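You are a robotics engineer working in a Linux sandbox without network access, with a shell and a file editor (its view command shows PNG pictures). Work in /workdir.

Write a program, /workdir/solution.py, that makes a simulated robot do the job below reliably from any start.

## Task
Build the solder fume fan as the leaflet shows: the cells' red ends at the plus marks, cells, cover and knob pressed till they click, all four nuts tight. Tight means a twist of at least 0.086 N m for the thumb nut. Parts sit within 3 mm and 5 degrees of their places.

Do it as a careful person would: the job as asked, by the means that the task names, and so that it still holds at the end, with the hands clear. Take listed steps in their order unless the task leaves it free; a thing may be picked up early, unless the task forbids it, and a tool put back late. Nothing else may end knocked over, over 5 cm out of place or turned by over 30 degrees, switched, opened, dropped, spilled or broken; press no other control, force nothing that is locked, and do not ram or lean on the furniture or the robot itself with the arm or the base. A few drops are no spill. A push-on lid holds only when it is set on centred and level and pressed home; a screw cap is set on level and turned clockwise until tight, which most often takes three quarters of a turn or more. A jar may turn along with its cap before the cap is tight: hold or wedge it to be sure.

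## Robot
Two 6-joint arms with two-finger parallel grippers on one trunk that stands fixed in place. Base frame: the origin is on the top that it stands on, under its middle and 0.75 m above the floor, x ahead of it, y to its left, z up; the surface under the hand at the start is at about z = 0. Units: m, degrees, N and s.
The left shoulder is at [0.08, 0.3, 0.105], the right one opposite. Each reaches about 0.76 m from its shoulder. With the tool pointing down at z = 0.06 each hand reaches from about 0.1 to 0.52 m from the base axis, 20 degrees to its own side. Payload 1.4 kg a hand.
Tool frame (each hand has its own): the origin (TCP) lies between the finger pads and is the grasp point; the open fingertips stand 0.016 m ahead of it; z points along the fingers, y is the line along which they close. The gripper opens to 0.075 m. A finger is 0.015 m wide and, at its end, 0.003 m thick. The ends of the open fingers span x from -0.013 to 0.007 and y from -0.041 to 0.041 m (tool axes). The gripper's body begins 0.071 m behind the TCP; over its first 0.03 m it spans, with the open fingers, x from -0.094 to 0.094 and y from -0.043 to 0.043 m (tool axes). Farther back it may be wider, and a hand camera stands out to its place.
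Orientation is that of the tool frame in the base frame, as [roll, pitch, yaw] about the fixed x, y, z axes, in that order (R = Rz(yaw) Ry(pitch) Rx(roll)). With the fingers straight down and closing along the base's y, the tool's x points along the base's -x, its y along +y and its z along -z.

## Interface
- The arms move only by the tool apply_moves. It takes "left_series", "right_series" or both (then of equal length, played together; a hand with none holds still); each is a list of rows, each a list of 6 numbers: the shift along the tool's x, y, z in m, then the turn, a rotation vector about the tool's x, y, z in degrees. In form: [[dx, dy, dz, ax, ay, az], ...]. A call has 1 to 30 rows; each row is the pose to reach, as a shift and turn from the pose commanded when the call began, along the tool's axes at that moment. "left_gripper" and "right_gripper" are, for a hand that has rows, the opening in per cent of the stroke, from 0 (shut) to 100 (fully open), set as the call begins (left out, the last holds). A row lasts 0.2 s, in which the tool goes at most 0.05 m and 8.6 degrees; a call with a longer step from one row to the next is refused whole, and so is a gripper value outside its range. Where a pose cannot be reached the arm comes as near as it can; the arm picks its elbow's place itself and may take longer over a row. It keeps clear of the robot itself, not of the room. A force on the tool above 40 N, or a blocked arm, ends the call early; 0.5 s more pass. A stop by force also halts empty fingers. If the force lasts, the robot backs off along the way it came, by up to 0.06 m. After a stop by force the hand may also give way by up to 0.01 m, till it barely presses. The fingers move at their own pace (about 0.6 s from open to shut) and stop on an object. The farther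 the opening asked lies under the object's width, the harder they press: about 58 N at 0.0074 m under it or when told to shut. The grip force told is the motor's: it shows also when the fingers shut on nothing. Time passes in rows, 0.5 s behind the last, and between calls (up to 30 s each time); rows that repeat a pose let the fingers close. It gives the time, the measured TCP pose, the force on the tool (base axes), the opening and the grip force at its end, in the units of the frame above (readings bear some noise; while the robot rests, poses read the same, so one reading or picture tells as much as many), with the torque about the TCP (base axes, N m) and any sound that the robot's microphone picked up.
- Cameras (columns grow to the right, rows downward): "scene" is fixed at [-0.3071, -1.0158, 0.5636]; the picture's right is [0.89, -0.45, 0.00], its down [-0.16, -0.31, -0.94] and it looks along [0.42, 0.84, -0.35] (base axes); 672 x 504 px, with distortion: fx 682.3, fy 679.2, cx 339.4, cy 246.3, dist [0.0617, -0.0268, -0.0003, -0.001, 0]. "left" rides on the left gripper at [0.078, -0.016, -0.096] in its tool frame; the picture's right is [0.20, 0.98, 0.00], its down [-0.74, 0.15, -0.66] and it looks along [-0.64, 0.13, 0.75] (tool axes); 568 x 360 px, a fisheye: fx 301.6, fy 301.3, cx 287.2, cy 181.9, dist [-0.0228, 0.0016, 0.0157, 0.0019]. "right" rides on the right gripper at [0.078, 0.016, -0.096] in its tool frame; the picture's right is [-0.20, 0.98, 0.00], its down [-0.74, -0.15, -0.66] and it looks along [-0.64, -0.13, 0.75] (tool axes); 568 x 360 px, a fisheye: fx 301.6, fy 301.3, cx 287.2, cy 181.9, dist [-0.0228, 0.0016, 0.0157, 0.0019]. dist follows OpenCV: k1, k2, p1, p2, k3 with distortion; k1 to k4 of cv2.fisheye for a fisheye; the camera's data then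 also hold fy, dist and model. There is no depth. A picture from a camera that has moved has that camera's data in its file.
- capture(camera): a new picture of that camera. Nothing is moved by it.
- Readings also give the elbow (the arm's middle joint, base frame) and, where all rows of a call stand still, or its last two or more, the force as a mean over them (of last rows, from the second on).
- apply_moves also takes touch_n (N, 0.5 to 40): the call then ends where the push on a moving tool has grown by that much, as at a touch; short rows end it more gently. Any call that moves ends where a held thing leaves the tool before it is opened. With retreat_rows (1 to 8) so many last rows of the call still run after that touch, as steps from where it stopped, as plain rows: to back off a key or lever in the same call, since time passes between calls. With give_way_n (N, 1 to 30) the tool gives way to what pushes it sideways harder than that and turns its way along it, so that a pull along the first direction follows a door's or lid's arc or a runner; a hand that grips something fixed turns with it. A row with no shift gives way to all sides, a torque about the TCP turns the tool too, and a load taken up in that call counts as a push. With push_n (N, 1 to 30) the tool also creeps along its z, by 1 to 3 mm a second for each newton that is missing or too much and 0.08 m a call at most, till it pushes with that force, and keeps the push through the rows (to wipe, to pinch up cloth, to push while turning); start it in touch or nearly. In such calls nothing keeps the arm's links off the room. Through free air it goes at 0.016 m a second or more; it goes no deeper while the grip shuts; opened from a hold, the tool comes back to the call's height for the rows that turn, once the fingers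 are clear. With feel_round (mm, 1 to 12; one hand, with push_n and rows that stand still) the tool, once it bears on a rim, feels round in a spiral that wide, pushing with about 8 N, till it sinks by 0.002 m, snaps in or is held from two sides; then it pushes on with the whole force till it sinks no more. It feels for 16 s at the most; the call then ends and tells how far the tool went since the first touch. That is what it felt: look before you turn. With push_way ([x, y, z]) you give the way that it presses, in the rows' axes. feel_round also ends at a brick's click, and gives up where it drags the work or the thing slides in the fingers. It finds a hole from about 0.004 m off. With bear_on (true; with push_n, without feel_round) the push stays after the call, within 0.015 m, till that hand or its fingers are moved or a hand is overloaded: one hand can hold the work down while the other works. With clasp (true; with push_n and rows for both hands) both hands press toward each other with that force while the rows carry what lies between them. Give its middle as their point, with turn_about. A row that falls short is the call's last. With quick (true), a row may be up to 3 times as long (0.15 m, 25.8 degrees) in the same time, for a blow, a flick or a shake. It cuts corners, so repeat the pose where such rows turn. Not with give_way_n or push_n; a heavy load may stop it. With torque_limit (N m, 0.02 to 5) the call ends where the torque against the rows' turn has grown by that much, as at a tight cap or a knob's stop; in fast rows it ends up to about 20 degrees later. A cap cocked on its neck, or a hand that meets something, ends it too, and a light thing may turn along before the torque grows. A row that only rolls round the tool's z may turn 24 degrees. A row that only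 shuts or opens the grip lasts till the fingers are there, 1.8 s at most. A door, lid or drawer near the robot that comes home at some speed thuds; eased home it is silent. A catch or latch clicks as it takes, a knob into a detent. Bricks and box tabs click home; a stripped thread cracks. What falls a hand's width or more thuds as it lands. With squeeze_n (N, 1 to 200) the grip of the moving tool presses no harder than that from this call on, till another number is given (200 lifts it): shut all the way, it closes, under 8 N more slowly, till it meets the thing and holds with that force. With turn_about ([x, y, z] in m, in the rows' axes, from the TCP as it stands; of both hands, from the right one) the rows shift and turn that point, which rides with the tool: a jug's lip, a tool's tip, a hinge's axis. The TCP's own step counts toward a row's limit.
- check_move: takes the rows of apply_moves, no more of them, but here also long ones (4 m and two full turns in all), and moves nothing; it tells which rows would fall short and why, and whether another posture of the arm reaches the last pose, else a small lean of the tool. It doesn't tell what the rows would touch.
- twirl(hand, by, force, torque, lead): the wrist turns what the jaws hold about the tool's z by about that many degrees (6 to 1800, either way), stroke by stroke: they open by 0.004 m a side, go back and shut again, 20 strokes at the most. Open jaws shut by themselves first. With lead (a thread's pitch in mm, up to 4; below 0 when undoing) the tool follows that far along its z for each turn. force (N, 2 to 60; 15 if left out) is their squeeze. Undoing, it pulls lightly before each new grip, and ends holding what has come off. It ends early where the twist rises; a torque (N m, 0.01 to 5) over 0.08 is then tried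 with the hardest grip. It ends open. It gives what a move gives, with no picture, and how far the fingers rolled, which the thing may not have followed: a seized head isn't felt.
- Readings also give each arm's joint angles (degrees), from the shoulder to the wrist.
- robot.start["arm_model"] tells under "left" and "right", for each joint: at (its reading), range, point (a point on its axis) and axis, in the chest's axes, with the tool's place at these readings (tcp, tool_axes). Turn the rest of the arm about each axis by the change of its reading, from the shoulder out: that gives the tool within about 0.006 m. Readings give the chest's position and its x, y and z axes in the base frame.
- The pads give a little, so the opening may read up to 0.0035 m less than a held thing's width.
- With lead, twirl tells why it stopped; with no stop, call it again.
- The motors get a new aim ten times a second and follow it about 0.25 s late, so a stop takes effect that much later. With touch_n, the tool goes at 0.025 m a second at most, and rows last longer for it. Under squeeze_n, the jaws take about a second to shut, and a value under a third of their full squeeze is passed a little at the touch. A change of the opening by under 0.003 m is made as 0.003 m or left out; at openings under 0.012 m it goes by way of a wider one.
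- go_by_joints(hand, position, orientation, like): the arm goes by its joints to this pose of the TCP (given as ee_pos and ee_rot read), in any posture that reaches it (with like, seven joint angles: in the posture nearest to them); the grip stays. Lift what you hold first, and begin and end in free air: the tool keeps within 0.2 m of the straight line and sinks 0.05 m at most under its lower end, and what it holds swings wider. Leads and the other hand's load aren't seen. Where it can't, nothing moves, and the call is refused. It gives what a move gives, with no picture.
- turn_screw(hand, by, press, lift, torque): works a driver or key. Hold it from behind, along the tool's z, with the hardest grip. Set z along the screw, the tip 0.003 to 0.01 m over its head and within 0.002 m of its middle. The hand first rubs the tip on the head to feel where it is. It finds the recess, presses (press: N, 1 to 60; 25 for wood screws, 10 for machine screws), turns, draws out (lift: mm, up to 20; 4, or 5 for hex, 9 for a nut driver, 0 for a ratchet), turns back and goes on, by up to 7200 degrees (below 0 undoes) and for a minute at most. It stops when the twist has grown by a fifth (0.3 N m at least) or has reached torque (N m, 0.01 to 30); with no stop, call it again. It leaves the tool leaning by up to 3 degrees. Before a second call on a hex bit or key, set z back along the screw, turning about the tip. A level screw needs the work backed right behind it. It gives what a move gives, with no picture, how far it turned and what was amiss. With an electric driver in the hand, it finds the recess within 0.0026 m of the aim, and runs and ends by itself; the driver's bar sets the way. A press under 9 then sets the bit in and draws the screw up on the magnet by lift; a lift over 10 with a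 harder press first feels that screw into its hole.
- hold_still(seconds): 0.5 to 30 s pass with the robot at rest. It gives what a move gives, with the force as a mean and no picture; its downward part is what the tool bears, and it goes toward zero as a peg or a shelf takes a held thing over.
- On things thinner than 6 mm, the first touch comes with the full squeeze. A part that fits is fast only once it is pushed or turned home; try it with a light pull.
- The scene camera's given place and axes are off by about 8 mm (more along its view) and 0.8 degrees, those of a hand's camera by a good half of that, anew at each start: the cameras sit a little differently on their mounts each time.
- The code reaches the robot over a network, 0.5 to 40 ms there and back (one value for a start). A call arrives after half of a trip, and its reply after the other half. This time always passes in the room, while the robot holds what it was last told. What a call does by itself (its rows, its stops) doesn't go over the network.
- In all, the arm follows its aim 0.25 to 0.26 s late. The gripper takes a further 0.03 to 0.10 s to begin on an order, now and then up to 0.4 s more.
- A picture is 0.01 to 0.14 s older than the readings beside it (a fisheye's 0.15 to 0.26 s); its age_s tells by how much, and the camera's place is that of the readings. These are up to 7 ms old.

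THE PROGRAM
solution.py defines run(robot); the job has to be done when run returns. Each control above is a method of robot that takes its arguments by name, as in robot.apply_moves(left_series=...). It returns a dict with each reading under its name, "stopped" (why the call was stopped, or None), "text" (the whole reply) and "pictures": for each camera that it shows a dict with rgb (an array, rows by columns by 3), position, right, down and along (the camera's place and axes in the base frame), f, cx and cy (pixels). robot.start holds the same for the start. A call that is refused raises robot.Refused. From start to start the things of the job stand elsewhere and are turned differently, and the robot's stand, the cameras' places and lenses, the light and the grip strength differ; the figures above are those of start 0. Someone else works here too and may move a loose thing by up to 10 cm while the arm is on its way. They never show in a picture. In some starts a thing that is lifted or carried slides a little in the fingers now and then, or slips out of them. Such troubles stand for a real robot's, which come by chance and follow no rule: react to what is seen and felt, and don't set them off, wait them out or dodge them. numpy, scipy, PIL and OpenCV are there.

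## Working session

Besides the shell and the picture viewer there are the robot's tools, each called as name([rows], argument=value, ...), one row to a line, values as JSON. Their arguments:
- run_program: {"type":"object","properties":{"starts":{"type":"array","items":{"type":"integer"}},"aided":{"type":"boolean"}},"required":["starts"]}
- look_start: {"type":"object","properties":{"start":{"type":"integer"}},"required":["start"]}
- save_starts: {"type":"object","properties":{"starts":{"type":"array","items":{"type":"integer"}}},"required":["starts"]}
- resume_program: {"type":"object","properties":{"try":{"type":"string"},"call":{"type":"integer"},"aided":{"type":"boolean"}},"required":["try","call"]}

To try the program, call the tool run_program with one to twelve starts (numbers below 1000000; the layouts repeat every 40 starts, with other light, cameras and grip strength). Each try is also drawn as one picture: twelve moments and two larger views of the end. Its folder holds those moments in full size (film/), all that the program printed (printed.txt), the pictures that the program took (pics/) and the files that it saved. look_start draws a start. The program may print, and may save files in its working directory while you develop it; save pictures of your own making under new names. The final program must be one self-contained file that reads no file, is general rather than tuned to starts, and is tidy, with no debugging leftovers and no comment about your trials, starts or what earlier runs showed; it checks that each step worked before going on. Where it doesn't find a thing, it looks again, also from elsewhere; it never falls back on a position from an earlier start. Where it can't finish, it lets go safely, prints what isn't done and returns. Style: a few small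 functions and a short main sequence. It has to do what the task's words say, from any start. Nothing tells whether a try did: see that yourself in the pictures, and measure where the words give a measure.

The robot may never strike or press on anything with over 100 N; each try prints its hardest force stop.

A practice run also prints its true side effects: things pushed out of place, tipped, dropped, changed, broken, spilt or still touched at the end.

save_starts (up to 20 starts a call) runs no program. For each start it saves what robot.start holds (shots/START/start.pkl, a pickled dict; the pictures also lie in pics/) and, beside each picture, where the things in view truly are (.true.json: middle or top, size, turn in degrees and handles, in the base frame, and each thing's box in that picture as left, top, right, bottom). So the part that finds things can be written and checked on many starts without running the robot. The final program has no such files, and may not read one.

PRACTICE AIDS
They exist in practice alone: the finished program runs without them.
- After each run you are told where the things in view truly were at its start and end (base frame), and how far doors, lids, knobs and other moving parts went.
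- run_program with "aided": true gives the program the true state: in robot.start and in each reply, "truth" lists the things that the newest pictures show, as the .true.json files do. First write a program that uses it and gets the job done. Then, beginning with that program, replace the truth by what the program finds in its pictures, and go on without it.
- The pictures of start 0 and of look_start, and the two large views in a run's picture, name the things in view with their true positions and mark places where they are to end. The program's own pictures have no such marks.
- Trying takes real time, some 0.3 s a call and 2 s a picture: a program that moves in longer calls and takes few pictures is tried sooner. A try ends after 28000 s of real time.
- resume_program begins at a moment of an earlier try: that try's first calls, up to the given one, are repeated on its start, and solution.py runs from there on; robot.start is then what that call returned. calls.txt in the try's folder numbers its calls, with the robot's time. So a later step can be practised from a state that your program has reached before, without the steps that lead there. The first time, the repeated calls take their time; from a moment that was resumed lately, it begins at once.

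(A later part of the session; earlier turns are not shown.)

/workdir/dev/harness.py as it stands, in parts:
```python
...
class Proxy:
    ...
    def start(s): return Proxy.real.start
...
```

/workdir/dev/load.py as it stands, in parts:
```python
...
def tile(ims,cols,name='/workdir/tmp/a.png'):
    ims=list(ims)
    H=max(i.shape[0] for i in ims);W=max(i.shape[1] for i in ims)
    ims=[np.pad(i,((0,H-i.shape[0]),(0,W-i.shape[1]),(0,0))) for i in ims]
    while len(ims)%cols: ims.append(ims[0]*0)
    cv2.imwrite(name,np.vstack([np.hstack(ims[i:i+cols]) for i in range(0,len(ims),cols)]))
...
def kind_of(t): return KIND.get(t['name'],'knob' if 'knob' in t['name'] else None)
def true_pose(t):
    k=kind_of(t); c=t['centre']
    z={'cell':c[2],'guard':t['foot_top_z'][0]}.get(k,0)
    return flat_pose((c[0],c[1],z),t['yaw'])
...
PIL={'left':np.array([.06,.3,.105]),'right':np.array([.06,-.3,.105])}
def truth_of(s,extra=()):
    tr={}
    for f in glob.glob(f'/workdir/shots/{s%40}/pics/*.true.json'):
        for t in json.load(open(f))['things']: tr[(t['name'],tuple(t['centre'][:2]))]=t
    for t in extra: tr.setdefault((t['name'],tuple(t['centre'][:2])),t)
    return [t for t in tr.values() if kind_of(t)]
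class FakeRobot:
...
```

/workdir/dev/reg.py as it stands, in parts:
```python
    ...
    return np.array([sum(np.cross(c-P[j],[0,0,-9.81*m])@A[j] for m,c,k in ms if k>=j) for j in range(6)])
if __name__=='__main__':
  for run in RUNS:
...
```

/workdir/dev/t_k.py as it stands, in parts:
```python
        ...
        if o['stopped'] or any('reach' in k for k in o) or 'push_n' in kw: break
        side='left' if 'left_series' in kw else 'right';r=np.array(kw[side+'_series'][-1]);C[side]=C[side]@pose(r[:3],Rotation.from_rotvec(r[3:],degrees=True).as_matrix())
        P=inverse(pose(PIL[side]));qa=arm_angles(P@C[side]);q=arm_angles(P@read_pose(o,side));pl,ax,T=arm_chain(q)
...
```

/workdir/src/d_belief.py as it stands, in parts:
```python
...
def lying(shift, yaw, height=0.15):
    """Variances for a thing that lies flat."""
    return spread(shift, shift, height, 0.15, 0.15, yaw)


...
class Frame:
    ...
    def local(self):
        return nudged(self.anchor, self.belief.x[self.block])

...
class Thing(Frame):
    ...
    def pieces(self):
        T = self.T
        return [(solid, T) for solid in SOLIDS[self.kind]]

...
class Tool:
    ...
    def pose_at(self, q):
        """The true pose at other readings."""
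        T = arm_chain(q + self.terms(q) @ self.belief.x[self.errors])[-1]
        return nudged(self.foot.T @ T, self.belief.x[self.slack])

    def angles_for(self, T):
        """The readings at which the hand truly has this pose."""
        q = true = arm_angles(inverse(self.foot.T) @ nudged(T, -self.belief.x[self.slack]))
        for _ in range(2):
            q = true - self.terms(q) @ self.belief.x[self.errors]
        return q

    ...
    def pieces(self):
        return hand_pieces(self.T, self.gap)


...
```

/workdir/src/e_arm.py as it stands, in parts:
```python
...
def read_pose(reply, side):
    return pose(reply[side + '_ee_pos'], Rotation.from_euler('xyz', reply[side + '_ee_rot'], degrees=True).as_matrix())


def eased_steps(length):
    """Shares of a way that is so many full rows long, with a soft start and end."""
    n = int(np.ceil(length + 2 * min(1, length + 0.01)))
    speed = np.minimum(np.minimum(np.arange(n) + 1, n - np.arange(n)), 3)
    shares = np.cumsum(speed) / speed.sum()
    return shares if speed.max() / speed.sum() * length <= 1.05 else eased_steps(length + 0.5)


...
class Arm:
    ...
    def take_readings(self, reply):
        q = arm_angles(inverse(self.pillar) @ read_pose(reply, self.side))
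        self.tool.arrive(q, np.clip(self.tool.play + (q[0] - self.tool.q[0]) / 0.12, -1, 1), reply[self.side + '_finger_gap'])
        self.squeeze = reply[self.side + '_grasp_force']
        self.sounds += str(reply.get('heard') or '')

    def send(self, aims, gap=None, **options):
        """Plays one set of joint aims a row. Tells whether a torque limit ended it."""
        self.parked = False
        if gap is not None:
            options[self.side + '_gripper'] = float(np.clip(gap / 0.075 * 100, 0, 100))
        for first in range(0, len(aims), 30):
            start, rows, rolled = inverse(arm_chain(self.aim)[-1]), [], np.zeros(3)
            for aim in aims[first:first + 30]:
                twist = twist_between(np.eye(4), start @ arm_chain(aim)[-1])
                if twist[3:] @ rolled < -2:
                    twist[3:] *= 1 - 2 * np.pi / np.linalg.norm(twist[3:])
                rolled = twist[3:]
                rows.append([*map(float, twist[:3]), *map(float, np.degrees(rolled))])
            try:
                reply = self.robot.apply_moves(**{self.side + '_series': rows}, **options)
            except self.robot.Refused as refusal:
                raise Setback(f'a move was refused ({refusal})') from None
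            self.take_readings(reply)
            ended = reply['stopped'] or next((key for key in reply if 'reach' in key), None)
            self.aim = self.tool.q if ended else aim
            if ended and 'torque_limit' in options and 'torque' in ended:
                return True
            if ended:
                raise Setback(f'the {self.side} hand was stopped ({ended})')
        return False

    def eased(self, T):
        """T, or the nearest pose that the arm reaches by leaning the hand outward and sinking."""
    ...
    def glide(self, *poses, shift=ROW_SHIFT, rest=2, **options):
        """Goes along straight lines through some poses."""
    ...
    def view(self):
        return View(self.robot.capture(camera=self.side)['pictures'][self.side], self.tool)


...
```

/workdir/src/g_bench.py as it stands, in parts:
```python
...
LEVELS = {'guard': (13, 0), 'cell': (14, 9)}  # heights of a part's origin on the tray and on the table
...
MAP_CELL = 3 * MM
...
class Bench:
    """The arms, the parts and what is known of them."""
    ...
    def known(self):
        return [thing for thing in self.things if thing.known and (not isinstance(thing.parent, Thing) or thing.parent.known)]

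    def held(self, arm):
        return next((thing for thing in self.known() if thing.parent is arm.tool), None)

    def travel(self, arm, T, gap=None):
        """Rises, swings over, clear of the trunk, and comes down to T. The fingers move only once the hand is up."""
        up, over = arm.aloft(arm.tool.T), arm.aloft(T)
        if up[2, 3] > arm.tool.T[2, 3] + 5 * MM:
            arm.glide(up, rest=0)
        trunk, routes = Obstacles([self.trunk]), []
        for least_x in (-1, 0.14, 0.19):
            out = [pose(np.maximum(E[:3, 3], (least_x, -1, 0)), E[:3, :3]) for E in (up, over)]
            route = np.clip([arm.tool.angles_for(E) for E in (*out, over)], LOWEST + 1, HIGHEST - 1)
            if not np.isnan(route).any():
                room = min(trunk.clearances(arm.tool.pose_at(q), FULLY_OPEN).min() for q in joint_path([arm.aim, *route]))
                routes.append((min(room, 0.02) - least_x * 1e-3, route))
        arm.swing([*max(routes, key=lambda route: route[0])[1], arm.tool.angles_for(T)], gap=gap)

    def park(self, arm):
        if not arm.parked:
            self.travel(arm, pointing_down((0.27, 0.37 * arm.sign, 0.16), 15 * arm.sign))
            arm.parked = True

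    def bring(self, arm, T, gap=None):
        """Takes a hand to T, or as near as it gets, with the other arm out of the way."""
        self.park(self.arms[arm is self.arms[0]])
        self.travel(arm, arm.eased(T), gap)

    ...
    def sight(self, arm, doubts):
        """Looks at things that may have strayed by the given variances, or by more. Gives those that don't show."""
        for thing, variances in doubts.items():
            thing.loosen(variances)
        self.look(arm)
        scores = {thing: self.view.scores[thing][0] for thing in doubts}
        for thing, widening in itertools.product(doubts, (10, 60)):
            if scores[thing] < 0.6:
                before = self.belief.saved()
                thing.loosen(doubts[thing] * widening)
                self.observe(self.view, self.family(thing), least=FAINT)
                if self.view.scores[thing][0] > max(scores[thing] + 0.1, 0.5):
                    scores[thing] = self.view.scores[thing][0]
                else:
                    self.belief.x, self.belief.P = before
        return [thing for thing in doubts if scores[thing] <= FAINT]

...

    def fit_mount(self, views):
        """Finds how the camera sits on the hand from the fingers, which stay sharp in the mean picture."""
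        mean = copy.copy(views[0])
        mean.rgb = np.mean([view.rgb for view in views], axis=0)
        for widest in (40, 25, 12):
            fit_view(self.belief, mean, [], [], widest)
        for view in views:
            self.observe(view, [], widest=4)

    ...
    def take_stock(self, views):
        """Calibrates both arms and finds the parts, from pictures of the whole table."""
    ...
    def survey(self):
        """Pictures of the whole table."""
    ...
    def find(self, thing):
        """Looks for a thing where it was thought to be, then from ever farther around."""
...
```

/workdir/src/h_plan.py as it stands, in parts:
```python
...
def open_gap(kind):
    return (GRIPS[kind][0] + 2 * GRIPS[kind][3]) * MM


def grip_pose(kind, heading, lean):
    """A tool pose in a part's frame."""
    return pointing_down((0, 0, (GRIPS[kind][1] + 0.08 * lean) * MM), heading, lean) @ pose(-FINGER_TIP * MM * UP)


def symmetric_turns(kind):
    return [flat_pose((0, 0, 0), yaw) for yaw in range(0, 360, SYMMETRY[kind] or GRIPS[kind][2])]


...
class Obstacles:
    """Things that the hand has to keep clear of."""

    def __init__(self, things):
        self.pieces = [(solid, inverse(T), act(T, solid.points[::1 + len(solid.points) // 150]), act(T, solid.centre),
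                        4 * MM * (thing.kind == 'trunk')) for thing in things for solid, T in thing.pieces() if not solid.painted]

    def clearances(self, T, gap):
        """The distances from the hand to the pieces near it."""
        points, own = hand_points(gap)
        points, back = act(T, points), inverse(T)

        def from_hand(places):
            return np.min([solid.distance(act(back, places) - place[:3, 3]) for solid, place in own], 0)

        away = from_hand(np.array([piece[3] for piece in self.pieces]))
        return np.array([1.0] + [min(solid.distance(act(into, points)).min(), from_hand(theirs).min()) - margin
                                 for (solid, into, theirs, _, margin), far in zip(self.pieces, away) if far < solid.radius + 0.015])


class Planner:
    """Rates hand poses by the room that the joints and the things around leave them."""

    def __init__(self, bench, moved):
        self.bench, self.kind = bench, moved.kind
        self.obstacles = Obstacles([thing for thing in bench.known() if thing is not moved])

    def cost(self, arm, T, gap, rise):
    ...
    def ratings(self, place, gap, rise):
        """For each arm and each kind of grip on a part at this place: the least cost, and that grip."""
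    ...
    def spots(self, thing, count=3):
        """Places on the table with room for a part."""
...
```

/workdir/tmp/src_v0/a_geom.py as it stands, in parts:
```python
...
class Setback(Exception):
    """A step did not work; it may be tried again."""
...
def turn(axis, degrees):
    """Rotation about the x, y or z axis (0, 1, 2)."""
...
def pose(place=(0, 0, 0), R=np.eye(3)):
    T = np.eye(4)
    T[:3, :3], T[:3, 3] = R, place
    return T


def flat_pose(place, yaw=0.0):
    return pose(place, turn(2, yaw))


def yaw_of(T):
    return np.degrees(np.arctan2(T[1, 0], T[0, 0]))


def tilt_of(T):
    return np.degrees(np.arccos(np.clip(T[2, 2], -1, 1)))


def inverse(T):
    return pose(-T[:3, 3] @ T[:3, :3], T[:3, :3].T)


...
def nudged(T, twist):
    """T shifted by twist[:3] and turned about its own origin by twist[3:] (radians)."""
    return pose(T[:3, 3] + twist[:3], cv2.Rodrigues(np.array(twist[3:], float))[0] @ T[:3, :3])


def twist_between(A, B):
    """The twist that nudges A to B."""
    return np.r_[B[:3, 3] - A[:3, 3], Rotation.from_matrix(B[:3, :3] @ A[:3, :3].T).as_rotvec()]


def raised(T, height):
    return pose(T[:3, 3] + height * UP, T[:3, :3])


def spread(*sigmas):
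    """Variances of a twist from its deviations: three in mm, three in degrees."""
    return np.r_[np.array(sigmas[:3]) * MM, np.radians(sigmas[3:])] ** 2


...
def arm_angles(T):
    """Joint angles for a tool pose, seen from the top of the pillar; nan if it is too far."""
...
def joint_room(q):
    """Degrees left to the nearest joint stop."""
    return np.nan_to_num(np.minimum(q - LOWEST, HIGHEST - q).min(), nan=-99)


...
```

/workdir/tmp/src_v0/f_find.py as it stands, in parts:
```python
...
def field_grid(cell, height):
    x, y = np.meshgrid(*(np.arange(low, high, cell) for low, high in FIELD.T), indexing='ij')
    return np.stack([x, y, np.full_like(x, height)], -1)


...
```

```bash
cd /workdir && python3 - <<'EOF'
def sub(path, old, new):
    s=open(path).read(); assert s.count(old)==1,(path,old,s.count(old)); open(path,'w').write(s.replace(old,new))
sub('src/g_bench.py', """                routes.append((min(room, 0.02) - least_x * 1e-3, route))
""", """                routes.append((room, route))
                if room > 0.015:
                    break
""")
sub('src/g_bench.py', """        scores = {thing: self.view.scores[thing][0] for thing in doubts}
""", """        scores = {thing: self.showing(thing) for thing in doubts}
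""")
sub('src/g_bench.py', """                if self.view.scores[thing][0] > max(scores[thing] + 0.1, 0.5):
                    scores[thing] = self.view.scores[thing][0]
""", """                if self.showing(thing) > max(scores[thing] + 0.1, 0.5):
                    scores[thing] = self.showing(thing)
""")
sub('src/g_bench.py', """    def fit_mount(self""", """    def showing(self, thing):
        \"\"\"The share of a thing's edges, or of a large part on it, that the last picture showed.\"\"\"
        return max(share for other, (share, size) in self.view.scores.items()
                   if other is thing or size > 40 and getattr(other, 'parent', None) is thing)

    def fit_mount(self""")
EOF
cat > src/i_job.py <<'EOF'
# ---------------------------------------------------------------- taking and leaving parts

class Step:
    """A kind of part, its seat on the base, and how high over the seat it first touches."""

    def __init__(self, kind, at, height, entry):
        self.kind, self.seat, self.entry = kind, pose(np.r_[at, height] * MM), entry * MM
        self.part, self.done = None, False


SOFT_GRIPS = {'spacer': 0.0105, 'filter': 0.036}  # openings that hold these without squashing them
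REGRIP_COST = 2.5
IN_HAND = spread(0.7, 0.1, 0.7, 0.1, 1.5, 0.1)


def holds(arm, kind):
    return arm.squeeze > 2 and abs(arm.tool.gap - (GRIPS[kind][0] - 1.2) * MM) < 1.6 * MM


def head_room(kind):
    """How far a hand must rise from its grip till the fingertips are over the part."""
    return max(solid.points[:, 2].max() for solid in SOLIDS[kind]) - GRIPS[kind][1] * MM + 4 * MM


def snug_gap(kind):
    return (GRIPS[kind][0] + 4) * MM


def require(bench, arm, doubts):
    """Looks at some things. One that doesn't show is a setback, and has to be found again unless it is held."""
    for thing in bench.sight(arm, doubts):
        thing.known = thing.parent is arm.tool
        raise Setback(f'the {thing.kind} is not where it should be')


def seat_ratings(bench, thing, step):
    return Planner(bench, thing).ratings(bench.base.T @ step.seat, snug_gap(step.kind), step.entry + 8 * MM)


def choose_grip(bench, parts, step):
    """The part, arm and grip that serve a step best, and the least cost that any grip has at the seat."""
    seats = seat_ratings(bench, parts[0], step)
    ideal = min(cost for cost, _ in seats.values())
    options = [(cost + min(seats[key][0], ideal + REGRIP_COST + 0.5), thing, key[0], G) for thing in parts
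               for key, (cost, G) in Planner(bench, thing).ratings(thing.T, open_gap(step.kind), head_room(step.kind)).items()]
    cost, thing, arm, G = min(options, key=lambda option: option[0])
    if cost == np.inf:
        raise Setback(f'the {step.kind} or its seat is out of reach')
    return thing, arm, G, ideal


def approach(bench, arm, thing, G):
    """Brings the open fingers down round a part, looking on the way."""
    bench.blocked.append(thing.T @ G)
    bench.bring(arm, raised(thing.T @ G, head_room(thing.kind) + 0.026), open_gap(thing.kind))
    require(bench, arm, {thing: lying(1.5, 1)})
    arm.glide(raised(thing.T @ G, head_room(thing.kind)))
    require(bench, arm, {thing: lying(0.7, 0.5)})
    trim = np.array([0, 0, -1.5 * MM, 0, 0, 0])
    for _ in range(4):
        arm.glide(nudged(thing.T @ G, trim), shift=0.01)
        require(bench, arm, {thing: lying(0.7, 0.5)})
        miss = twist_between(arm.tool.T, thing.T @ G) * (1, 1, 1, 0, 0, 1)
        if np.linalg.norm(miss * (1, 1, 0.6, 0, 0, 0.02)) < 1.2 * MM:
            return bench.blocked.pop()
        trim = np.clip(trim + 0.7 * miss, -0.008, 0.008)
    raise Setback(f'the fingers did not get down round the {thing.kind}')


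def pick(bench, arm, thing, G):
    """Grips a part and lifts it a little. The fingers square and centre it as they shut."""
    approach(bench, arm, thing, G)
    arm.grip(SOFT_GRIPS.get(thing.kind, 0), rows=5)
    if not holds(arm, thing.kind):
        arm.grip(open_gap(thing.kind))
        raise Setback(f'the fingers did not get hold of the {thing.kind}')
    H = inverse(arm.tool.T) @ thing.T
    if SYMMETRY[thing.kind]:
        k = np.abs(H[1, :3]).argmax()
        H[:3, :3] = Rotation.align_vectors([(0, 1, 0)], [H[:3, k] * np.sign(H[1, k])])[0].as_matrix() @ H[:3, :3]
    H[1, 3] = 0
    thing.put(arm.tool, H, spread(0.7, 0.25, 0.6, 0.4, 1, 0.4))
    arm.glide(arm.eased(raised(arm.tool.T, 0.03)))
    require(bench, arm, {thing: IN_HAND})


def let_go(arm, thing, parent, place, variances):
    """Opens the fingers a little and draws them straight up, clear of the rods."""
    arm.grip(open_gap(thing.kind))
    thing.put(parent, place, variances)
    arm.glide(arm.eased(raised(arm.tool.T, max(0.095 - arm.tool.T[2, 3], 0.02))))


def put_aside(bench, arm, thing, step):
    """Sets a held part down on the bare table, turned so that a good grip for its seat can be had."""
    kind, planner, options = thing.kind, Planner(bench, thing), []
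    seats = seat_ratings(bench, thing, step)
    for spot, yaw in itertools.product(planner.spots(thing), range(0, SYMMETRY[kind] or 1, 30)):
        place = flat_pose(spot, yaw)
        onward = min(cost + seats[key][0] for key, (cost, _) in planner.ratings(place, open_gap(kind), head_room(kind)).items())
        options += [(min(onward, 50) + planner.cost(arm, place @ S @ inverse(thing.local), open_gap(kind), 0.02), place @ S)
                    for S in symmetric_turns(kind)]
    place = min(options, key=lambda option: option[0])[1]
    bench.bring(arm, raised(place @ inverse(thing.local), 0.03))
    bench.sight(arm, {thing: IN_HAND})
    arm.glide(arm.eased(raised(place @ inverse(thing.local), -3 * MM)), shift=0.008)
    let_go(arm, thing, None, flat_pose((*thing.T[:2, 3], place[2, 3]), yaw_of(thing.T)), lying(1.5, 3))


# ---------------------------------------------------------------- fitting parts

CLICKING = ('cell', 'cover', 'knob')


class Fitting:
    """Guides a held part onto its seat."""

    def __init__(self, bench, arm, step, ideal):
        self.bench, self.arm, self.step, self.thing, self.trim = bench, arm, step, step.part, np.zeros(6)
        planner, grip = Planner(bench, self.thing), inverse(self.thing.local)
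        cost, self.seat = min(((planner.cost(arm, bench.base.T @ step.seat @ S @ grip, snug_gap(step.kind), step.entry + 8 * MM),
                                step.seat @ S) for S in symmetric_turns(step.kind)), key=lambda option: option[0])
        if cost > ideal + REGRIP_COST:
            raise Setback(f'the {step.kind} needs another grip')
        arm.sounds = ''

    def hand(self):
        """The hand's pose with the part on its seat."""
        return self.bench.base.T @ self.seat @ inverse(self.thing.local)

    def height(self):
        return self.thing.T[2, 3] - (self.bench.base.T @ self.seat)[2, 3]

    def move(self, *heights, shift=0.005):
        self.arm.glide(*(nudged(raised(self.hand(), height), self.trim) for height in heights), shift=shift)
        if not holds(self.arm, self.step.kind):
            raise Setback(f'the {self.step.kind} has slipped')

    def enter(self):
        """Hovers over the seat, lines the part up by sight and lowers it till it has gone in."""
        bench, arm, thing, entry = self.bench, self.arm, self.thing, self.step.entry
        guided = thing.kind in ('cell', 'cover')
        bench.bring(arm, raised(self.hand(), entry + 0.02))
        require(bench, arm, {thing: IN_HAND, bench.base: lying(1, 0.5)})
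        for attempt in range(10):
            self.move(entry + 8 * MM, entry + MM)
            require(bench, arm, {thing: IN_HAND / 4, bench.base: lying(0.5, 0.3)})
            miss = twist_between(arm.tool.T, self.hand()) * (1, 1, 0, 0, 0, bool(SYMMETRY[thing.kind]))
            self.trim += 0.55 * miss
            if np.linalg.norm(miss * (1, 1, 1, 1, 1, 0.035)) < (1.3 if guided else 0.7 + 0.05 * attempt) * MM:
                self.move(entry - 7 * MM)
                if guided or self.height() < entry - (1.1 if thing.kind == 'nut' else 2.5) * MM:
                    return
        raise Setback(f'the {thing.kind} did not go in')

    def press_home(self):
        """Lowers the part onto its seat, and presses one that clicks till it does."""
        kind, entry = self.step.kind, self.step.entry
        for height in np.linspace(entry - 7 * MM, -4 * MM, int(entry / 0.025) + 2)[1:]:
            self.move(height, shift=0.006)
        while self.height() > 2.5 * MM or kind in CLICKING and 'snap' not in self.arm.sounds:
            height -= 6 * MM
            if height < (-0.055 if kind in CLICKING else -0.025):
                raise Setback(f'the {kind} did not go home')
            self.move(height)
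        self.move(self.height() - 2 * MM, shift=0.008)

    def finish(self):
        """Brings the part home, lets go and looks at it. The filter drops into its pocket; a nut gets its first turn."""
        bench, thing, place = self.bench, self.thing, self.seat
        if thing.kind == 'filter':
            self.move(6 * MM)
        elif thing.kind == 'nut':
            Wrench(bench, self.arm, self.step, flat_pose((0, 0, 0), yaw_of(bench.base.T @ place)) @ inverse(thing.local)).stroke()
            place = raised(place, self.height())
        else:
            self.press_home()
        let_go(self.arm, thing, bench.base, place, spread(0.5, 0.5, 1, 1, 1, 1))
        require(bench, self.arm, {thing: spread(0.5, 0.5, 1, 1, 1, 1), bench.base: lying(1, 0.5)})


def seated(bench, step, height=2.5 * MM):
    """Whether a step's part has been seen at its seat, or at most so high over it."""
    if not (step.part and step.part.known and step.part.parent is bench.base):
        return False
    T, period = inverse(step.seat) @ step.part.local, SYMMETRY[step.kind] or 1e-3
    tilt = np.degrees(np.arcsin(abs(T[2, 0]))) if step.kind == 'cell' else tilt_of(T)
    return (np.linalg.norm(T[:2, 3]) < 2.5 * MM and abs(T[2, 3]) < height and tilt < 4.5
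            and abs((yaw_of(T) + period / 2) % period - period / 2) < 4.5)


# ---------------------------------------------------------------- tightening nuts

TIGHT = 0.13  # N m, with a margin over the 0.086 asked for


class Wrench:
    """Turns a nut on its rod, stroke by stroke, with the whole hand going round the rod."""

    def __init__(self, bench, arm, step, G):
        self.bench, self.arm, self.step, self.G, self.angle = bench, arm, step, G, 0.0

    def hand(self, angle, press=0.0):
        rod = self.bench.base.T @ self.step.seat
        return flat_pose((*rod[:2, 3], self.step.part.T[2, 3] - press), angle) @ self.G

    def height(self):
        return self.step.part.T[2, 3] - (self.bench.base.T @ self.step.seat)[2, 3]

    def limit(self, way):
        """The angle at which a turn clockwise (-1) or back (1) runs out of room."""
        trunk = Obstacles([self.bench.trunk])
        for angle in self.angle + way * np.arange(0, 300, 5):
            T = self.hand(angle + 5 * way)
            if joint_room(self.arm.tool.angles_for(T)) < 3 or trunk.clearances(T, open_gap('nut')).min() < 5 * MM:
                break
        return angle

    def sweep(self, way, pace, press=0.0, wait=0, **options):
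        """Turns as far as there is room, by pace degrees a row. Tells whether the torque limit ended it."""
        end = self.limit(way)
        angles = np.r_[[self.angle] * wait, self.angle + (end - self.angle) * eased_steps(abs(end - self.angle) / pace), end, end]
        stopped = self.arm.send([self.arm.tool.angles_for(self.hand(angle, press)) for angle in angles], quick=True, **options)
        self.angle = (yaw_of(self.arm.tool.T @ inverse(self.G)) - end + 30) % 360 + end - 30 if stopped else end
        return stopped

    def stroke(self):
        """One turn clockwise, slower near the seat. Tells whether the nut has come tight."""
        return self.sweep(-1, 15 if self.height() > 0.4 * MM else 10, 2.5 * MM, torque_limit=TIGHT) and self.height() < 1.2 * MM


def widest_wrench(bench, step):
    """The arm, wound back round a nut, that can make the longest strokes."""
    options = []
    for arm, heading in itertools.product(bench.arms, range(0, 360, 60)):
        wrench = Wrench(bench, arm, step, raised(grip_pose('nut', heading, 0), MM))
        wrench.angle = wrench.limit(1)
        options.append((wrench.angle - wrench.limit(-1) - 25 * arm.parked, wrench))
    return max(options, key=lambda option: option[0])[1]


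def tighten(bench, step):
    """Screws a nut down till it sits on the guard and resists with enough twist."""
    wrench, heights = widest_wrench(bench, step), []
    arm, drift = wrench.arm, {step.part: spread(0.3, 0.3, 0.7, 0.3, 0.3, 0), bench.base: lying(1, 1)}
    bench.bring(arm, raised(wrench.hand(wrench.angle), 0.03), open_gap('nut'))
    require(bench, arm, drift)
    arm.glide(wrench.hand(wrench.angle), shift=0.01)
    while len(heights) < 6 or heights[-6] - heights[-1] > 0.4 * MM:
        require(bench, arm, drift)
        heights.append(wrench.height())
        arm.send([arm.tool.angles_for(wrench.hand(wrench.angle))] * 4, gap=0)
        if holds(arm, 'nut') and wrench.stroke():
            arm.grip(open_gap('nut'))
            return arm.glide(arm.eased(raised(arm.tool.T, 0.025)))
        wrench.sweep(1, 20, wait=3, gap=open_gap('nut'))
    raise Setback('a nut does not come tight')


# ---------------------------------------------------------------- the job

def leaflet():
    return ([Step('cell', HOLDER + bay, 27, 12) for bay in BAYS] + [Step('cover', HOLDER, 16, 20), Step('knob', SHAFT, 18, 9.6)]
            + [Step('spacer', STACK + hole, 16, 57) for hole in HOLES]
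            + [Step('fan', STACK, 25, 48), Step('frame', STACK, 50, 23), Step('filter', STACK, 52, 10), Step('guard', STACK, 62, 11)]
            + [Step('nut', STACK + hole, 67.4, 5.6) for hole in HOLES])


def empty_hands(bench, step):
    """Puts a held part aside, or notes that it has been dropped."""
    for arm in bench.arms:
        thing = bench.held(arm)
        if thing and holds(arm, thing.kind):
            put_aside(bench, arm, thing, step)
        elif thing:
            thing.put(None, flat_pose(thing.T[:3, 3] * (1, 1, 0)), np.zeros(6))
            thing.known = False


def mount(bench, step, parts):
    """Fetches the handiest of some parts, or the one that sits badly, and puts it on its seat."""
    step.part, arm, G, ideal = choose_grip(bench, [thing for thing in parts if thing.parent] or parts, step)
    pick(bench, arm, step.part, G)
    fitting = Fitting(bench, arm, step, ideal)
    fitting.enter()
    fitting.finish()


def try_step(bench, step, parts):
    if not bench.base.known:
        bench.find(bench.base)
    empty_hands(bench, step)
    for thing in parts:
        if not thing.known:
            bench.find(thing)
    if not seated(bench, step, 4.8 * MM if step.kind == 'nut' else 2.5 * MM):
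        mount(bench, step, parts)
    if step.kind == 'nut' and seated(bench, step, 4.8 * MM):
        tighten(bench, step)
    if not seated(bench, step):
        raise Setback(f'the {step.kind} is not on its seat')


def carry_out(bench, step, steps):
    """Does a step, trying again after setbacks."""
    step.done = False
    parts = [thing for thing in bench.things if thing.kind == step.kind and not any(s.done and s.part is thing for s in steps)]
    for _ in range(10):
        try:
            try_step(bench, step, parts)
            step.done = True
            return
        except Setback as setback:
            print(f'Setback: {setback}.')
    empty_hands(bench, step)
    raise Setback(f'the {step.kind} could not be fitted')


def run(robot):
    bench, steps = Bench(robot), leaflet()
    try:
        bench.take_stock(bench.survey())
        for step in steps + steps[-4:]:  # the nuts are tried a second time once all are on
            carry_out(bench, step, steps)
    except Setback as setback:
        print(f'Giving up: {setback}.')
    for arm in bench.arms:
        bench.park(arm)
    undone = [step.kind for step in steps if not step.done]
    print('Not done: ' + ', '.join(undone) + '.' if undone else 'The fume fan is built.')
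EOF
cat > dev/t_dry.py <<'EOF'
"""kinematic dry run: no pictures, perfect arm"""
import load
from load import *
class Dry:
    Refused=KeyError
    def __init__(s):
        s.start=dict(FakeRobot.start);s.r=dict(s.start);s.T={k:read_pose(s.r,k) for k in PIL};s.t=0;s.n=0;s.b=None;s.kind=None;s.minroom=1;s.pics=0
    def apply_moves(s,**kw):
        side='left' if 'left_series' in kw else 'right';rows=np.array(kw[side+'_series']);k=3 if kw.get('quick') else 1;assert 1<=len(rows)<=30
        P=[pose()]+[pose(r[:3],Rotation.from_rotvec(r[3:],degrees=True).as_matrix()) for r in rows]
        for A,B in zip(P,P[1:]):
            t=twist_between(A,B)
            assert np.linalg.norm(t[:3])<=.05*k and np.degrees(np.linalg.norm(t[3:]))<=8.6*k,('step',t)
        arm=s.b.arms[side=='right']
        for B in P[1:]:
            q=arm_angles(inverse(arm.pillar)@s.T[side]@B);assert joint_room(q)>0,q
            s.minroom=min(s.minroom,Obstacles([s.b.trunk]).clearances(arm.tool.pose_at(q),.03).min()) if arm.tool.pose_at(q)[0,3]<.16 else s.minroom
        s.T[side]=s.T[side]@P[-1];s.t+=.2*len(rows)+.5;s.n+=1
        r=s.r;r[side+'_ee_pos']=s.T[side][:3,3];r[side+'_ee_rot']=Rotation.from_matrix(s.T[side][:3,:3]).as_euler('xyz',degrees=True)
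        if side+'_gripper' in kw:
            g=kw[side+'_gripper']*.00075;w=(GRIPS[s.kind][0]-1.2)*MM if s.kind else 0
            r[side+'_finger_gap']=max(g,w);r[side+'_grasp_force']=10*(g<w)
        r['stopped']=None;r['heard']='snap'
        if 'torque_limit' in kw and s.step.part.parent is s.b.base:
            p=s.step.part;ang=np.abs(rows[-1,3:]).max();p.anchor=raised(p.anchor,-ang/360*.7*MM);s.strokes.append(ang)
            if p.local[2,3]<.0674: p.anchor=s.step.seat;r['stopped']='torque'
        return r
def one(s):
    r=Dry();b=Bench(r);r.b=b;out=[];t0=time.process_time()
    b.trunk.put(None,pose(),np.zeros(6));b.clutter=np.zeros(field_grid(MAP_CELL,0).shape[:2],bool)
    for t in truth_of(s):
        th=[x for x in b.things if x.kind==kind_of(t) and not x.known]
        if th: th[0].put(None,true_pose(t),np.zeros(6))
    for k,t in enumerate(b.things):
        if not t.known: t.put(None,flat_pose((*next(Planner(b,t).spots(t))[:2],LEVELS.get(t.kind,(0,))[-1]*MM)),np.zeros(6))
    def sight(arm,d): r.pics+=1;return []
    b.sight=sight;steps=leaflet();log=[]
    load.print=lambda m:log.append(m)
    cg=load.choose_grip
    def choose(bench,parts,step):
        thing,arm,G,ideal=o=cg(bench,parts,step);c=Planner(bench,thing).cost(arm,thing.T@G,open_gap(thing.kind),head_room(thing.kind))
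        out.append('%s%s%d %.0f/%.0f'%(step.kind[:2],arm.side[0].upper(),round((180-tilt_of(G))/10),c,ideal));return o
    load.choose_grip=choose
    ff=load.Fitting.finish
    def fin(self):
        if self.thing.kind=='nut': self.move(3.4*MM);self.height=lambda:3.4*MM
        ff(self)
    load.Fitting.finish=fin
    try:
        for st in steps+steps[-4:]:
            r.kind=st.kind;r.step=st;r.strokes=[];carry_out(b,st,steps)
            if len(r.strokes)>1: out.append('[%d]'%r.strokes[0])
    except Setback as e: log.append('GIVE UP '+str(e))
    load.choose_grip=cg;load.Fitting.finish=ff
    return '%2d t%d n%d p%d cpu%d room%.0f '%(s,r.t,r.n,r.pics,time.process_time()-t0,r.minroom*1e3)+' '.join(out)+' '+' '.join(log)
if __name__=='__main__':
    import multiprocessing as mp
    cv2.setNumThreads(1)
    with mp.Pool(2) as p:
        for r in p.imap(one,[int(a) for a in sys.argv[1:]] or range(40)): print(r,flush=True)
EOF
cd dev && time python3 t_dry.py 0 5 11 24
```

```text
 0 t509 n267 p120 cpu13 room14 ceL1 0/2 ceL1 0/3 coR0 0/2 knR0 0/3 spR0 0/3 spL0 0/3 spL0 0/7 spR0 0/2 faL1 2/2 frR1 2/2 fiR1 1/70 fiL1 0/70 fiL1 0/70 fiL1 0/70 fiL1 0/70 fiL1 0/70 fiL1 0/70 fiL1 0/70 fiL1 0/70 fiL1 0/70 Setback: the filter needs another grip. Setback: the filter needs another grip. Setback: the filter needs another grip. Setback: the filter needs another grip. Setback: the filter needs another grip. Setback: the filter needs another grip. Setback: the filter needs another grip. Setback: the filter needs another grip. Setback: the filter needs another grip. Setback: the filter needs another grip. GIVE UP the filter could not be fitted
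 5 t519 n268 p120 cpu13 room-1 ceL1 1/2 ceL1 1/3 coR1 0/2 knL0 0/3 spR0 0/2 spL1 0/3 spR0 3/6 spR3 13/3 faL2 1/2 frL1 2/2 fiL1 0/71 fiL1 0/71 fiL1 0/71 fiL1 0/71 fiL1 0/71 fiL1 0/71 fiL1 0/71 fiL1 0/71 fiL1 0/71 fiL1 0/71 Setback: the filter needs another grip. Setback: the filter needs another grip. Setback: the filter needs another grip. Setback: the filter needs another grip. Setback: the filter needs another grip. Setback: the filter needs another grip. Setback: the filter needs another grip. Setback: the filter needs another grip. Setback: the filter needs another grip. Setback: the filter needs another grip. GIVE UP the filter could not be fitted
11 t520 n277 p125 cpu14 room11 ceL1 0/2 ceL0 0/3 ceR1 0/3 coR1 1/2 knR0 0/3 spR0 0/3 spR0 0/3 spR0 0/6 spR0 0/2 faL1 1/2 frR1 2/2 fiL1 0/70 fiR1 0/70 fiR1 0/70 fiR1 0/70 fiR1 0/70 fiR1 0/70 fiR1 0/70 fiR1 0/70 fiR1 0/70 fiR1 0/70 Setback: the cell needs another grip. Setback: the filter needs another grip. Setback: the filter needs another grip. Setback: the filter needs another grip. Setback: the filter needs another grip. Setback: the filter needs another grip. Setback: the filter needs another grip. Setback: the filter needs another grip. Setback: the filter needs another grip. Setback: the filter needs another grip. Setback: the filter needs another grip. GIVE UP the filter could not be fitted
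24 t497 n267 p120 cpu14 room12 ceR1 0/2 ceL1 1/3 coR1 0/2 knL0 0/3 spR0 0/2 spR0 0/3 spR0 0/6 spL0 0/2 faL0 2/2 frL1 0/2 fiR1 1/70 fiR1 0/70 fiR1 0/70 fiR1 0/70 fiR1 0/70 fiR1 0/70 fiR1 0/70 fiR1 0/70 fiR1 0/70 fiR1 0/70 Setback: the filter needs another grip. Setback: the filter needs another grip. Setback: the filter needs another grip. Setback: the filter needs another grip. Setback: the filter needs another grip. Setback: the filter needs another grip. Setback: the filter needs another grip. Setback: the filter needs another grip. Setback: the filter needs another grip. Setback: the filter needs another grip. GIVE UP the filter could not be fitted
real	0m28.331s
user	0m55.299s
sys	0m0.224s
```

```bash
cd /workdir && python3 - <<'EOF'
def sub(path, old, new):
    s=open(path).read(); assert s.count(old)==1,(path,old,s.count(old)); open(path,'w').write(s.replace(old,new))
sub('src/h_plan.py', """    \"\"\"Things that the hand has to keep clear of.\"\"\"

    def __init__(self, things):
        self.pieces = [(solid, inverse(T), act(T, solid.points[::1 + len(solid.points) // 150]), act(T, solid.centre),
                        4 * MM * (thing.kind == 'trunk')) for thing in things for solid, T in thing.pieces() if not solid.painted]
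""", """    \"\"\"Things that the hand has to keep clear of, as far as they rise over a floor.\"\"\"

    def __init__(self, things, floor=0.0):
        self.pieces = [(solid, inverse(T), act(T, solid.points[::1 + len(solid.points) // 150]), act(T, solid.centre),
                        4 * MM * (thing.kind == 'trunk')) for thing in things for solid, T in thing.pieces()
                       if not solid.painted and act(T, solid.points)[:, 2].max() > floor]
""")
sub('src/h_plan.py', """    def __init__(self, bench, moved):
        self.bench, self.kind = bench, moved.kind
        self.obstacles = Obstacles([thing for thing in bench.known() if thing is not moved])
""", """    def __init__(self, bench, moved, floor=0.0):
        self.bench, self.kind = bench, moved.kind
        self.obstacles = Obstacles([thing for thing in bench.known() if thing is not moved], floor)
""")
sub('src/i_job.py', """        self.part, self.done = None, False
""", """        self.floor = (height + (entry if kind == 'filter' else 0) + 2.5) * MM  # the fingers stay over this
        self.part, self.done = None, False
""")
sub('src/i_job.py', "return Planner(bench, thing).ratings(bench.base.T @ step.seat", "return Planner(bench, thing, step.floor).ratings(bench.base.T @ step.seat")
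sub('src/i_job.py', "planner, grip = Planner(bench, self.thing), inverse", "planner, grip = Planner(bench, self.thing, step.floor), inverse")
EOF
cd dev && sed -i "s/'%s%s%d %.0f\/%.0f'%(step.kind\[:2\],arm.side\[0\].upper(),round((180-tilt_of(G))\/10),c,ideal))/'%s%s%d %.0f\/%.0f'%(step.kind[:2],arm.side[0].upper(),round((180-tilt_of(G))\/10),c,ideal)) if c>2.5 or ideal>2.5 or tilt_of(G)<165 else 0/" t_dry.py && time python3 t_dry.py | sed 's/Setback: the //g; s/needs another grip/RG/g'
```

```text
 0 t961 n394 p157 cpu17 room4 spL0 0/5 frR2 1/1 [249] [244] [234] [214] 
 1 t882 n366 p150 cpu15 room-5 spR0 0/4 faL2 1/2 [234] [239] [239] nuL0 8/1 [234] Setback: a pose is out of reach. Setback: a pose is out of reach. Setback: a pose is out of reach. Setback: a pose is out of reach. Setback: a pose is out of reach. Setback: a pose is out of reach. Setback: a pose is out of reach. Setback: a pose is out of reach. Setback: a pose is out of reach. Setback: a pose is out of reach. GIVE UP the nut could not be fitted
 2 t916 n379 p152 cpu16 room11 knL0 0/3 spR0 0/5 [234] [234] [239] [239] Setback: a pose is out of reach. Setback: a pose is out of reach. Setback: a pose is out of reach. Setback: a pose is out of reach. Setback: a pose is out of reach. Setback: a pose is out of reach. Setback: a pose is out of reach. Setback: a pose is out of reach. Setback: a pose is out of reach. Setback: a pose is out of reach. GIVE UP the nut could not be fitted
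 3 t783 n334 p139 cpu14 room12 knL0 0/3 spR0 0/5 frR2 1/1 [239] [239] [239] Setback: a pose is out of reach. Setback: a pose is out of reach. Setback: a pose is out of reach. Setback: a pose is out of reach. Setback: a pose is out of reach. Setback: a pose is out of reach. Setback: a pose is out of reach. Setback: a pose is out of reach. Setback: a pose is out of reach. Setback: a pose is out of reach. GIVE UP the nut could not be fitted
 4 t766 n331 p139 cpu15 room17 knL0 1/3 spL0 0/5 [239] [239] [239] Setback: a pose is out of reach. Setback: a pose is out of reach. Setback: a pose is out of reach. Setback: a pose is out of reach. Setback: a pose is out of reach. Setback: a pose is out of reach. Setback: a pose is out of reach. Setback: a pose is out of reach. Setback: a pose is out of reach. Setback: a pose is out of reach. GIVE UP the nut could not be fittedmultiprocessing.pool.RemoteTraceback: 
"""
Traceback (most recent call last):
  File "/workdir/dev/t_dry.py", line 51, in one
    r.kind=st.kind;r.step=st;r.strokes=[];carry_out(b,st,steps)
                                          ~~~~~~~~~^^^^^^^^^^^^
  File "/workdir/src/i_job.py", line 311, in carry_out
    try_step(bench, step, parts)
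    ~~~~~~~~^^^^^^^^^^^^^^^^^^^^
  File "/workdir/src/i_job.py", line 300, in try_step
    tighten(bench, step)
    ~~~~~~~^^^^^^^^^^^^^
  File "/workdir/src/i_job.py", line 253, in tighten
    arm.send([arm.tool.angles_for(wrench.hand(wrench.angle))] * 4, gap=0)
    ~~~~~~~~^^^^^^^^^^^^^^^^^^^^^^^^^^^^^^^^^^^^^^^^^^^^^^^^^^^^^^^^^^^^^
  File "/workdir/src/e_arm.py", line 56, in send
    reply = self.robot.apply_moves(**{self.side + '_series': rows}, **options)
  File "/workdir/dev/t_dry.py", line 16, in apply_moves
    q=arm_angles(inverse(arm.pillar)@s.T[side]@B);assert joint_room(q)>0,q
                                                         ^^^^^^^^^^^^^^^
AssertionError: [ 61.63   5.33 107.09  67.18   0.72 118.13]
"""

The above exception was the direct cause of the following exception:

Traceback (most recent call last):
  File "/workdir/dev/t_dry.py", line 60, in <module>
    for r in p.imap(one,[int(a) for a in sys.argv[1:]] or range(40)): print(r,flush=True)
             ~~~~~~^^^^^^^^^^^^^^^^^^^^^^^^^^^^^^^^^^^^^^^^^^^^^^^^^
AssertionError: [ 61.63   5.33 107.09  67.18   0.72 118.13]

real	0m48.447s
user	1m35.811s
sys	0m0.057s
```

```bash
cd /workdir && python3 - <<'EOF'
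def sub(path, old, new):
    s=open(path).read(); assert s.count(old)==1,(path,old,s.count(old)); open(path,'w').write(s.replace(old,new))
sub('src/i_job.py', """        wrench.angle = wrench.limit(1)
        options.append((wrench.angle - wrench.limit(-1) - 25 * arm.parked, wrench))
""", """        wrench.angle = end = wrench.limit(-1)
        wrench.angle = wrench.limit(1)
        options.append((wrench.angle - end - 25 * arm.parked, wrench))
""")
sub('dev/t_dry.py', "load.print=lambda m:log.append(m)", "import traceback;load.print=lambda m:log.append(m+'@'+','.join(x.name for x in traceback.extract_tb(sys.exception().__traceback__)[2:]))")
sub('dev/t_dry.py', "' '.join(log)", "' '.join(dict.fromkeys(log))")
EOF
cd dev && time python3 t_dry.py 1 2 3 4 5 6| sed 's/Setback: the //g; s/needs another grip/RG/g'
```

```text
 1 t947 n390 p156 cpu12 room-5 spR0 0/4 faL2 1/2 [234] [239] [239] nuL0 8/1 [234] 
 2 t960 n395 p156 cpu13 room11 knL0 0/3 spR0 0/5 [234] [234] [239] [239] 
 3 t966 n395 p156 cpu13 room12 knL0 0/3 spR0 0/5 frR2 1/1 [239] [239] [234] [244] 
 4 t950 n392 p156 cpu14 room17 knL0 1/3 spL0 0/5 [239] [239] [239] [234] 
 5 t969 n393 p156 cpu13 room-1 spR0 3/5 spR3 13/1 faL2 1/2 frL2 1/1 [239] [234] [234] [239] 
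 6 t947 n391 p156 cpu14 room8 spL0 0/4 [239] [234] [234] [239] 
real	0m43.746s
user	1m23.713s
sys	0m0.063s
```

```bash
cd /workdir && python3 - <<'EOF'
def sub(path, old, new):
    s=open(path).read(); assert s.count(old)==1,(path,old,s.count(old)); open(path,'w').write(s.replace(old,new))
sub('src/i_job.py', "return (GRIPS[kind][0] + 4) * MM", "return (GRIPS[kind][0] + 5) * MM")
sub('src/i_job.py', """    arm.grip(open_gap(thing.kind))
    thing.put(parent""", """    arm.grip(snug_gap(thing.kind))
    thing.put(parent""")
sub('src/i_job.py', "place @ S @ inverse(thing.local), open_gap(kind), 0.02)", "place @ S @ inverse(thing.local), snug_gap(kind), 0.02)")
EOF
cd dev && time python3 t_dry.py | sed 's/Setback: the //g; s/needs another grip/RG/g'
```

```text
 0 t963 n394 p157 cpu16 room4 spL0 0/5 [249] [244] [234] [214] 
 1 t946 n390 p156 cpu12 room-5 spR0 0/5 faL2 1/2 [234] [239] [239] nuL0 8/1 [234] 
 2 t960 n395 p156 cpu12 room11 spR0 0/5 [234] [234] [239] [239] 
 3 t966 n395 p156 cpu13 room12 knL0 0/3 spR0 0/5 frR2 1/1 [239] [239] [234] [244] 
 4 t950 n392 p156 cpu15 room17 spL0 0/5 [239] [239] [239] [234] 
 5 t969 n393 p156 cpu14 room-1 spR0 3/5 spR3 13/1 frL2 1/1 [239] [234] [234] [239] 
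 6 t947 n391 p156 cpu14 room8 spL0 0/5 [239] [234] [234] [239] 
 7 t950 n393 p157 cpu16 room3 spL0 1/5 [239] [234] [239] [214] 
 8 t922 n382 p155 cpu12 room6 knR0 0/3 spR0 0/5 [239] [244] [249] [244] 
 9 t958 n392 p156 cpu11 room9 spR0 0/5 [239] [234] [234] [239] 
10 t941 n389 p156 cpu14 room11 knR0 0/3 spL0 0/5 [234] [239] [244] [239] 
11 t966 n401 p161 cpu17 room11 spR0 0/5 [239] [239] [234] [234] cell RG.@mount,__init__
12 t951 n392 p156 cpu14 room-4 spL0 0/5 spR0 6/1 fiR2 1/1 [239] [234] [239] [234] 
13 t959 n394 p156 cpu13 room11 spR0 0/5 [239] [234] [239] [239] 
14 t959 n393 p156 cpu14 room10 knL0 0/3 spL0 0/5 spR2 2/1 [239] [239] [239] [234] 
15 t956 n390 p156 cpu11 room-33 spR0 0/5 spR0 37501/1 faL2 0/1 [244] [239] [244] [244] 
16 t984 n405 p161 cpu12 room10 spR0 0/5 faL2 1/1 [239] [234] [234] [239] cell RG.@mount,__init__
17 t942 n391 p156 cpu12 room13 spL0 0/5 [234] [234] [239] [239] 
18 t969 n420 p167 cpu16 room4 spL0 0/3 spL0 1/6 [104] [194] [219] [204] 
19 t952 n394 p156 cpu14 room9 knR0 0/3 spL0 0/5 [239] [234] [239] [234] 
20 t967 n398 p158 cpu15 room5 spL0 0/6 frR2 1/1 [209] [244] [244] [209] 
21 t966 n393 p156 cpu12 room10 spR0 1/5 spR2 1/1 frR2 1/1 [234] [234] [239] [239] 
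22 t959 n395 p156 cpu13 room14 knL0 0/3 spL0 1/5 faL2 1/1 frR2 1/1 fiR2 0/1 [239] [239] [234] [239] 
23 t944 n389 p156 cpu13 room-23 spL0 0/5 faL1 3/2 [239] [239] [239] nuL0 5676/0 [239] 
24 t1009 n441 p173 cpu16 room3 spR0 0/5 [209] [109] [204] [244] Setback: a nut does not come tight.@tighten
25 t959 n392 p156 cpu12 room7 spL0 0/5 [239] [234] [239] [239] 
26 t930 n390 p156 cpu15 room6 spR0 1/5 [239] [239] [239] [234] 
27 t930 n385 p156 cpu16 room12 knL0 0/3 spL0 0/5 [239] [239] [244] [239] 
28 t937 n390 p156 cpu15 room13 knR0 0/3 spL0 0/5 [239] [234] [234] [234] 
29 t939 n391 p156 cpu18 room3 ceR2 0/4 ceL2 0/5 coL2 0/4 spR0 0/5 [239] [239] [239] [239] 
30 t929 n390 p156 cpu15 room26 spR0 1/5 frR2 1/1 [234] [239] [239] [239] 
31 t964 n395 p156 cpu13 room-9 spR0 0/5 spR0 26/1 [239] [239] [234] nuL0 26/0 [239] 
32 t950 n398 p158 cpu16 room2 spR0 0/5 [199] [209] [244] [234] 
33 t933 n391 p156 cpu13 room7 spR0 0/5 [239] [239] [239] [239] 
34 t958 n393 p156 cpu14 room70 spL0 0/5 [239] [234] [239] [239] 
35 t920 n388 p156 cpu15 room-7 spR0 0/5 [239] [244] [239] nuL0 28/0 [234] 
36 t960 n393 p156 cpu13 room12 spL0 0/5 frL2 1/1 [239] [234] [234] [239] 
37 t955 n400 p161 cpu14 room-5 spR0 1/5 frL2 1/1 [239] [239] [234] nuL0 11/0 [234] cell RG.@mount,__init__
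38 t946 n392 p156 cpu17 room-0 knL0 0/4 spR0 0/5 spL0 3/1 [239] [239] [234] [239] 
39 t929 n387 p156 cpu15 room-14 knL0 0/3 spR0 0/5 [239] [239] [244] nuL0 3/0 [239] 
real	4m54.988s
user	9m45.305s
sys	0m0.199s
```

```bash
cd /workdir/dev && cat > t_hard.py <<'EOF'
from load import *
def one(s):
    b=Bench(FakeRobot);b.trunk.put(None,pose(),np.zeros(6));b.clutter=np.zeros(field_grid(MAP_CELL,0).shape[:2],bool);out=[]
    for t in truth_of(s):
        th=[x for x in b.things if x.kind==kind_of(t) and not x.known]
        if th: th[0].put(None,true_pose(t),np.zeros(6))
    for t in b.known():
        if t.kind not in('nut','spacer','filter'): continue
        P=Planner(b,t);P.obstacles=Obstacles([b.trunk,b.base])
        r=P.ratings(t.T,open_gap(t.kind),head_room(t.kind));key=min(r,key=lambda k:r[k][0]);c,G=r[key]
        if c>2.5:
            T=t.T@G
            out.append('%d %s %s cost %.1f %s lean %d heading %.0f trunk %s base %.1f q %s'%(s,t.kind,t.T[:2,3]*1e3,c,key[0].side,key[1],(yaw_of(T)+360)%360-180,Obstacles([b.trunk]).clearances(T,open_gap(t.kind))[1:]*1e3,Obstacles([b.base]).clearances(T,open_gap(t.kind)).min()*1e3,key[0].tool.angles_for(T).round()))
    return out
import multiprocessing as mp
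with mp.Pool(2) as p:
    for r in p.imap(one,range(40)):
        for x in r: print(x)
EOF
python3 t_hard.py
```

```text
1 nut [142. 250.] cost 8.3 left lean 0 heading -104 trunk [18.23 -0.71] base 1000.0 q [-52. -33. 152.  61.  -1. -52.]
5 spacer [72. -3.] cost 15.3 left lean 30 heading -178 trunk [6.08 0.03 0.1 ] base 13.6 q [ -78.   14.  113.   58.  -31. -102.]
12 spacer [ 139. -242.] cost 5.5 right lean 0 heading 112 trunk [18.99  0.39 57.62] base 1000.0 q [ 57. -33. 152.  61.   1.  55.]
14 spacer [500. -42.] cost 3.0 right lean 20 heading 57 trunk [] base 1000.0 q [29. 48. 60. 53. 10. 26.]
15 spacer [ 127. -289.] cost 37501.0 right lean 0 heading -48 trunk [-21.85] base 1000.0 q [-12. -39. 154.  65.  -0. -35.]
23 nut [134. 321.] cost 5675.8 left lean 0 heading 81 trunk [-17.13] base 1000.0 q [ 38. -38. 153.  64.   1.  43.]
31 nut [126. 234.] cost 26.3 left lean 0 heading -119 trunk [16.81 -3.66] base 1000.0 q [-66. -35. 152.  62.  -1. -53.]
31 spacer [ 117. -230.] cost 26.1 right lean 0 heading 116 trunk [17.   -3.64] base 1000.0 q [ 70. -34. 152.  61.   1.  46.]
35 nut [145. 269.] cost 27.6 left lean 0 heading 45 trunk [-3.79] base 1000.0 q [ -0. -33. 152.  62.   0.  45.]
37 nut [108. 220.] cost 10.7 left lean 0 heading 6 trunk [-1.37] base 1000.0 q [-39. -33. 152.  61.  -1.  45.]
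38 spacer [ 70. -46.] cost 2.8 left lean 0 heading -93 trunk [ 2.91  5.49 11.52 17.69] base 53.3 q [-89.  29.  92.  59.  -1.  -4.]
39 nut [143. 248.] cost 3.0 left lean 0 heading 33 trunk [1.99] base 1000.0 q [-13. -31. 151.  60.  -0.  46.]
```

```bash
cd /workdir/dev && cat > t_pil.py <<'EOF'
from load import *
ims=[]
for s in (0,15,23):
    p=pickle.load(open(f'/workdir/shots/{s}/start.pkl','rb'))['pictures']['scene']
    R=np.array([p['right'],p['down'],p['along']]);K=np.array([[p['f'],0,p['cx']],[0,p['fy'],p['cy']],[0,0,1]])
    pr=lambda P:cv2.projectPoints((np.array(P,float)-p['position'])@R.T,np.zeros(3),np.zeros(3),K,np.array(p['dist'],float))[0][:,0]
    c=pr([(.06,-.3,.1)])[0].astype(int);sc=3;x0,y0=c[0]-85,max(c[1]-130,0)
    im=(255*np.clip(p['rgb'][:,:,::-1]/200,0,1)**.55).astype(np.uint8)
    im=cv2.resize(im[y0:y0+250,x0:x0+170],None,fx=sc,fy=sc,interpolation=cv2.INTER_CUBIC)
    a=np.linspace(0,2*np.pi,30)
    for z in (0,.05,.1,.15):
        for uv in pr(np.c_[.06+.035*np.cos(a),-.3+.035*np.sin(a),0*a+z]): cv2.circle(im,tuple(((uv-(x0,y0))*sc).astype(int).tolist()),1,(0,255,0),-1)
    ims.append(im)
tile(ims,3)
EOF
python3 t_pil.py
```

```text
(no output)
```

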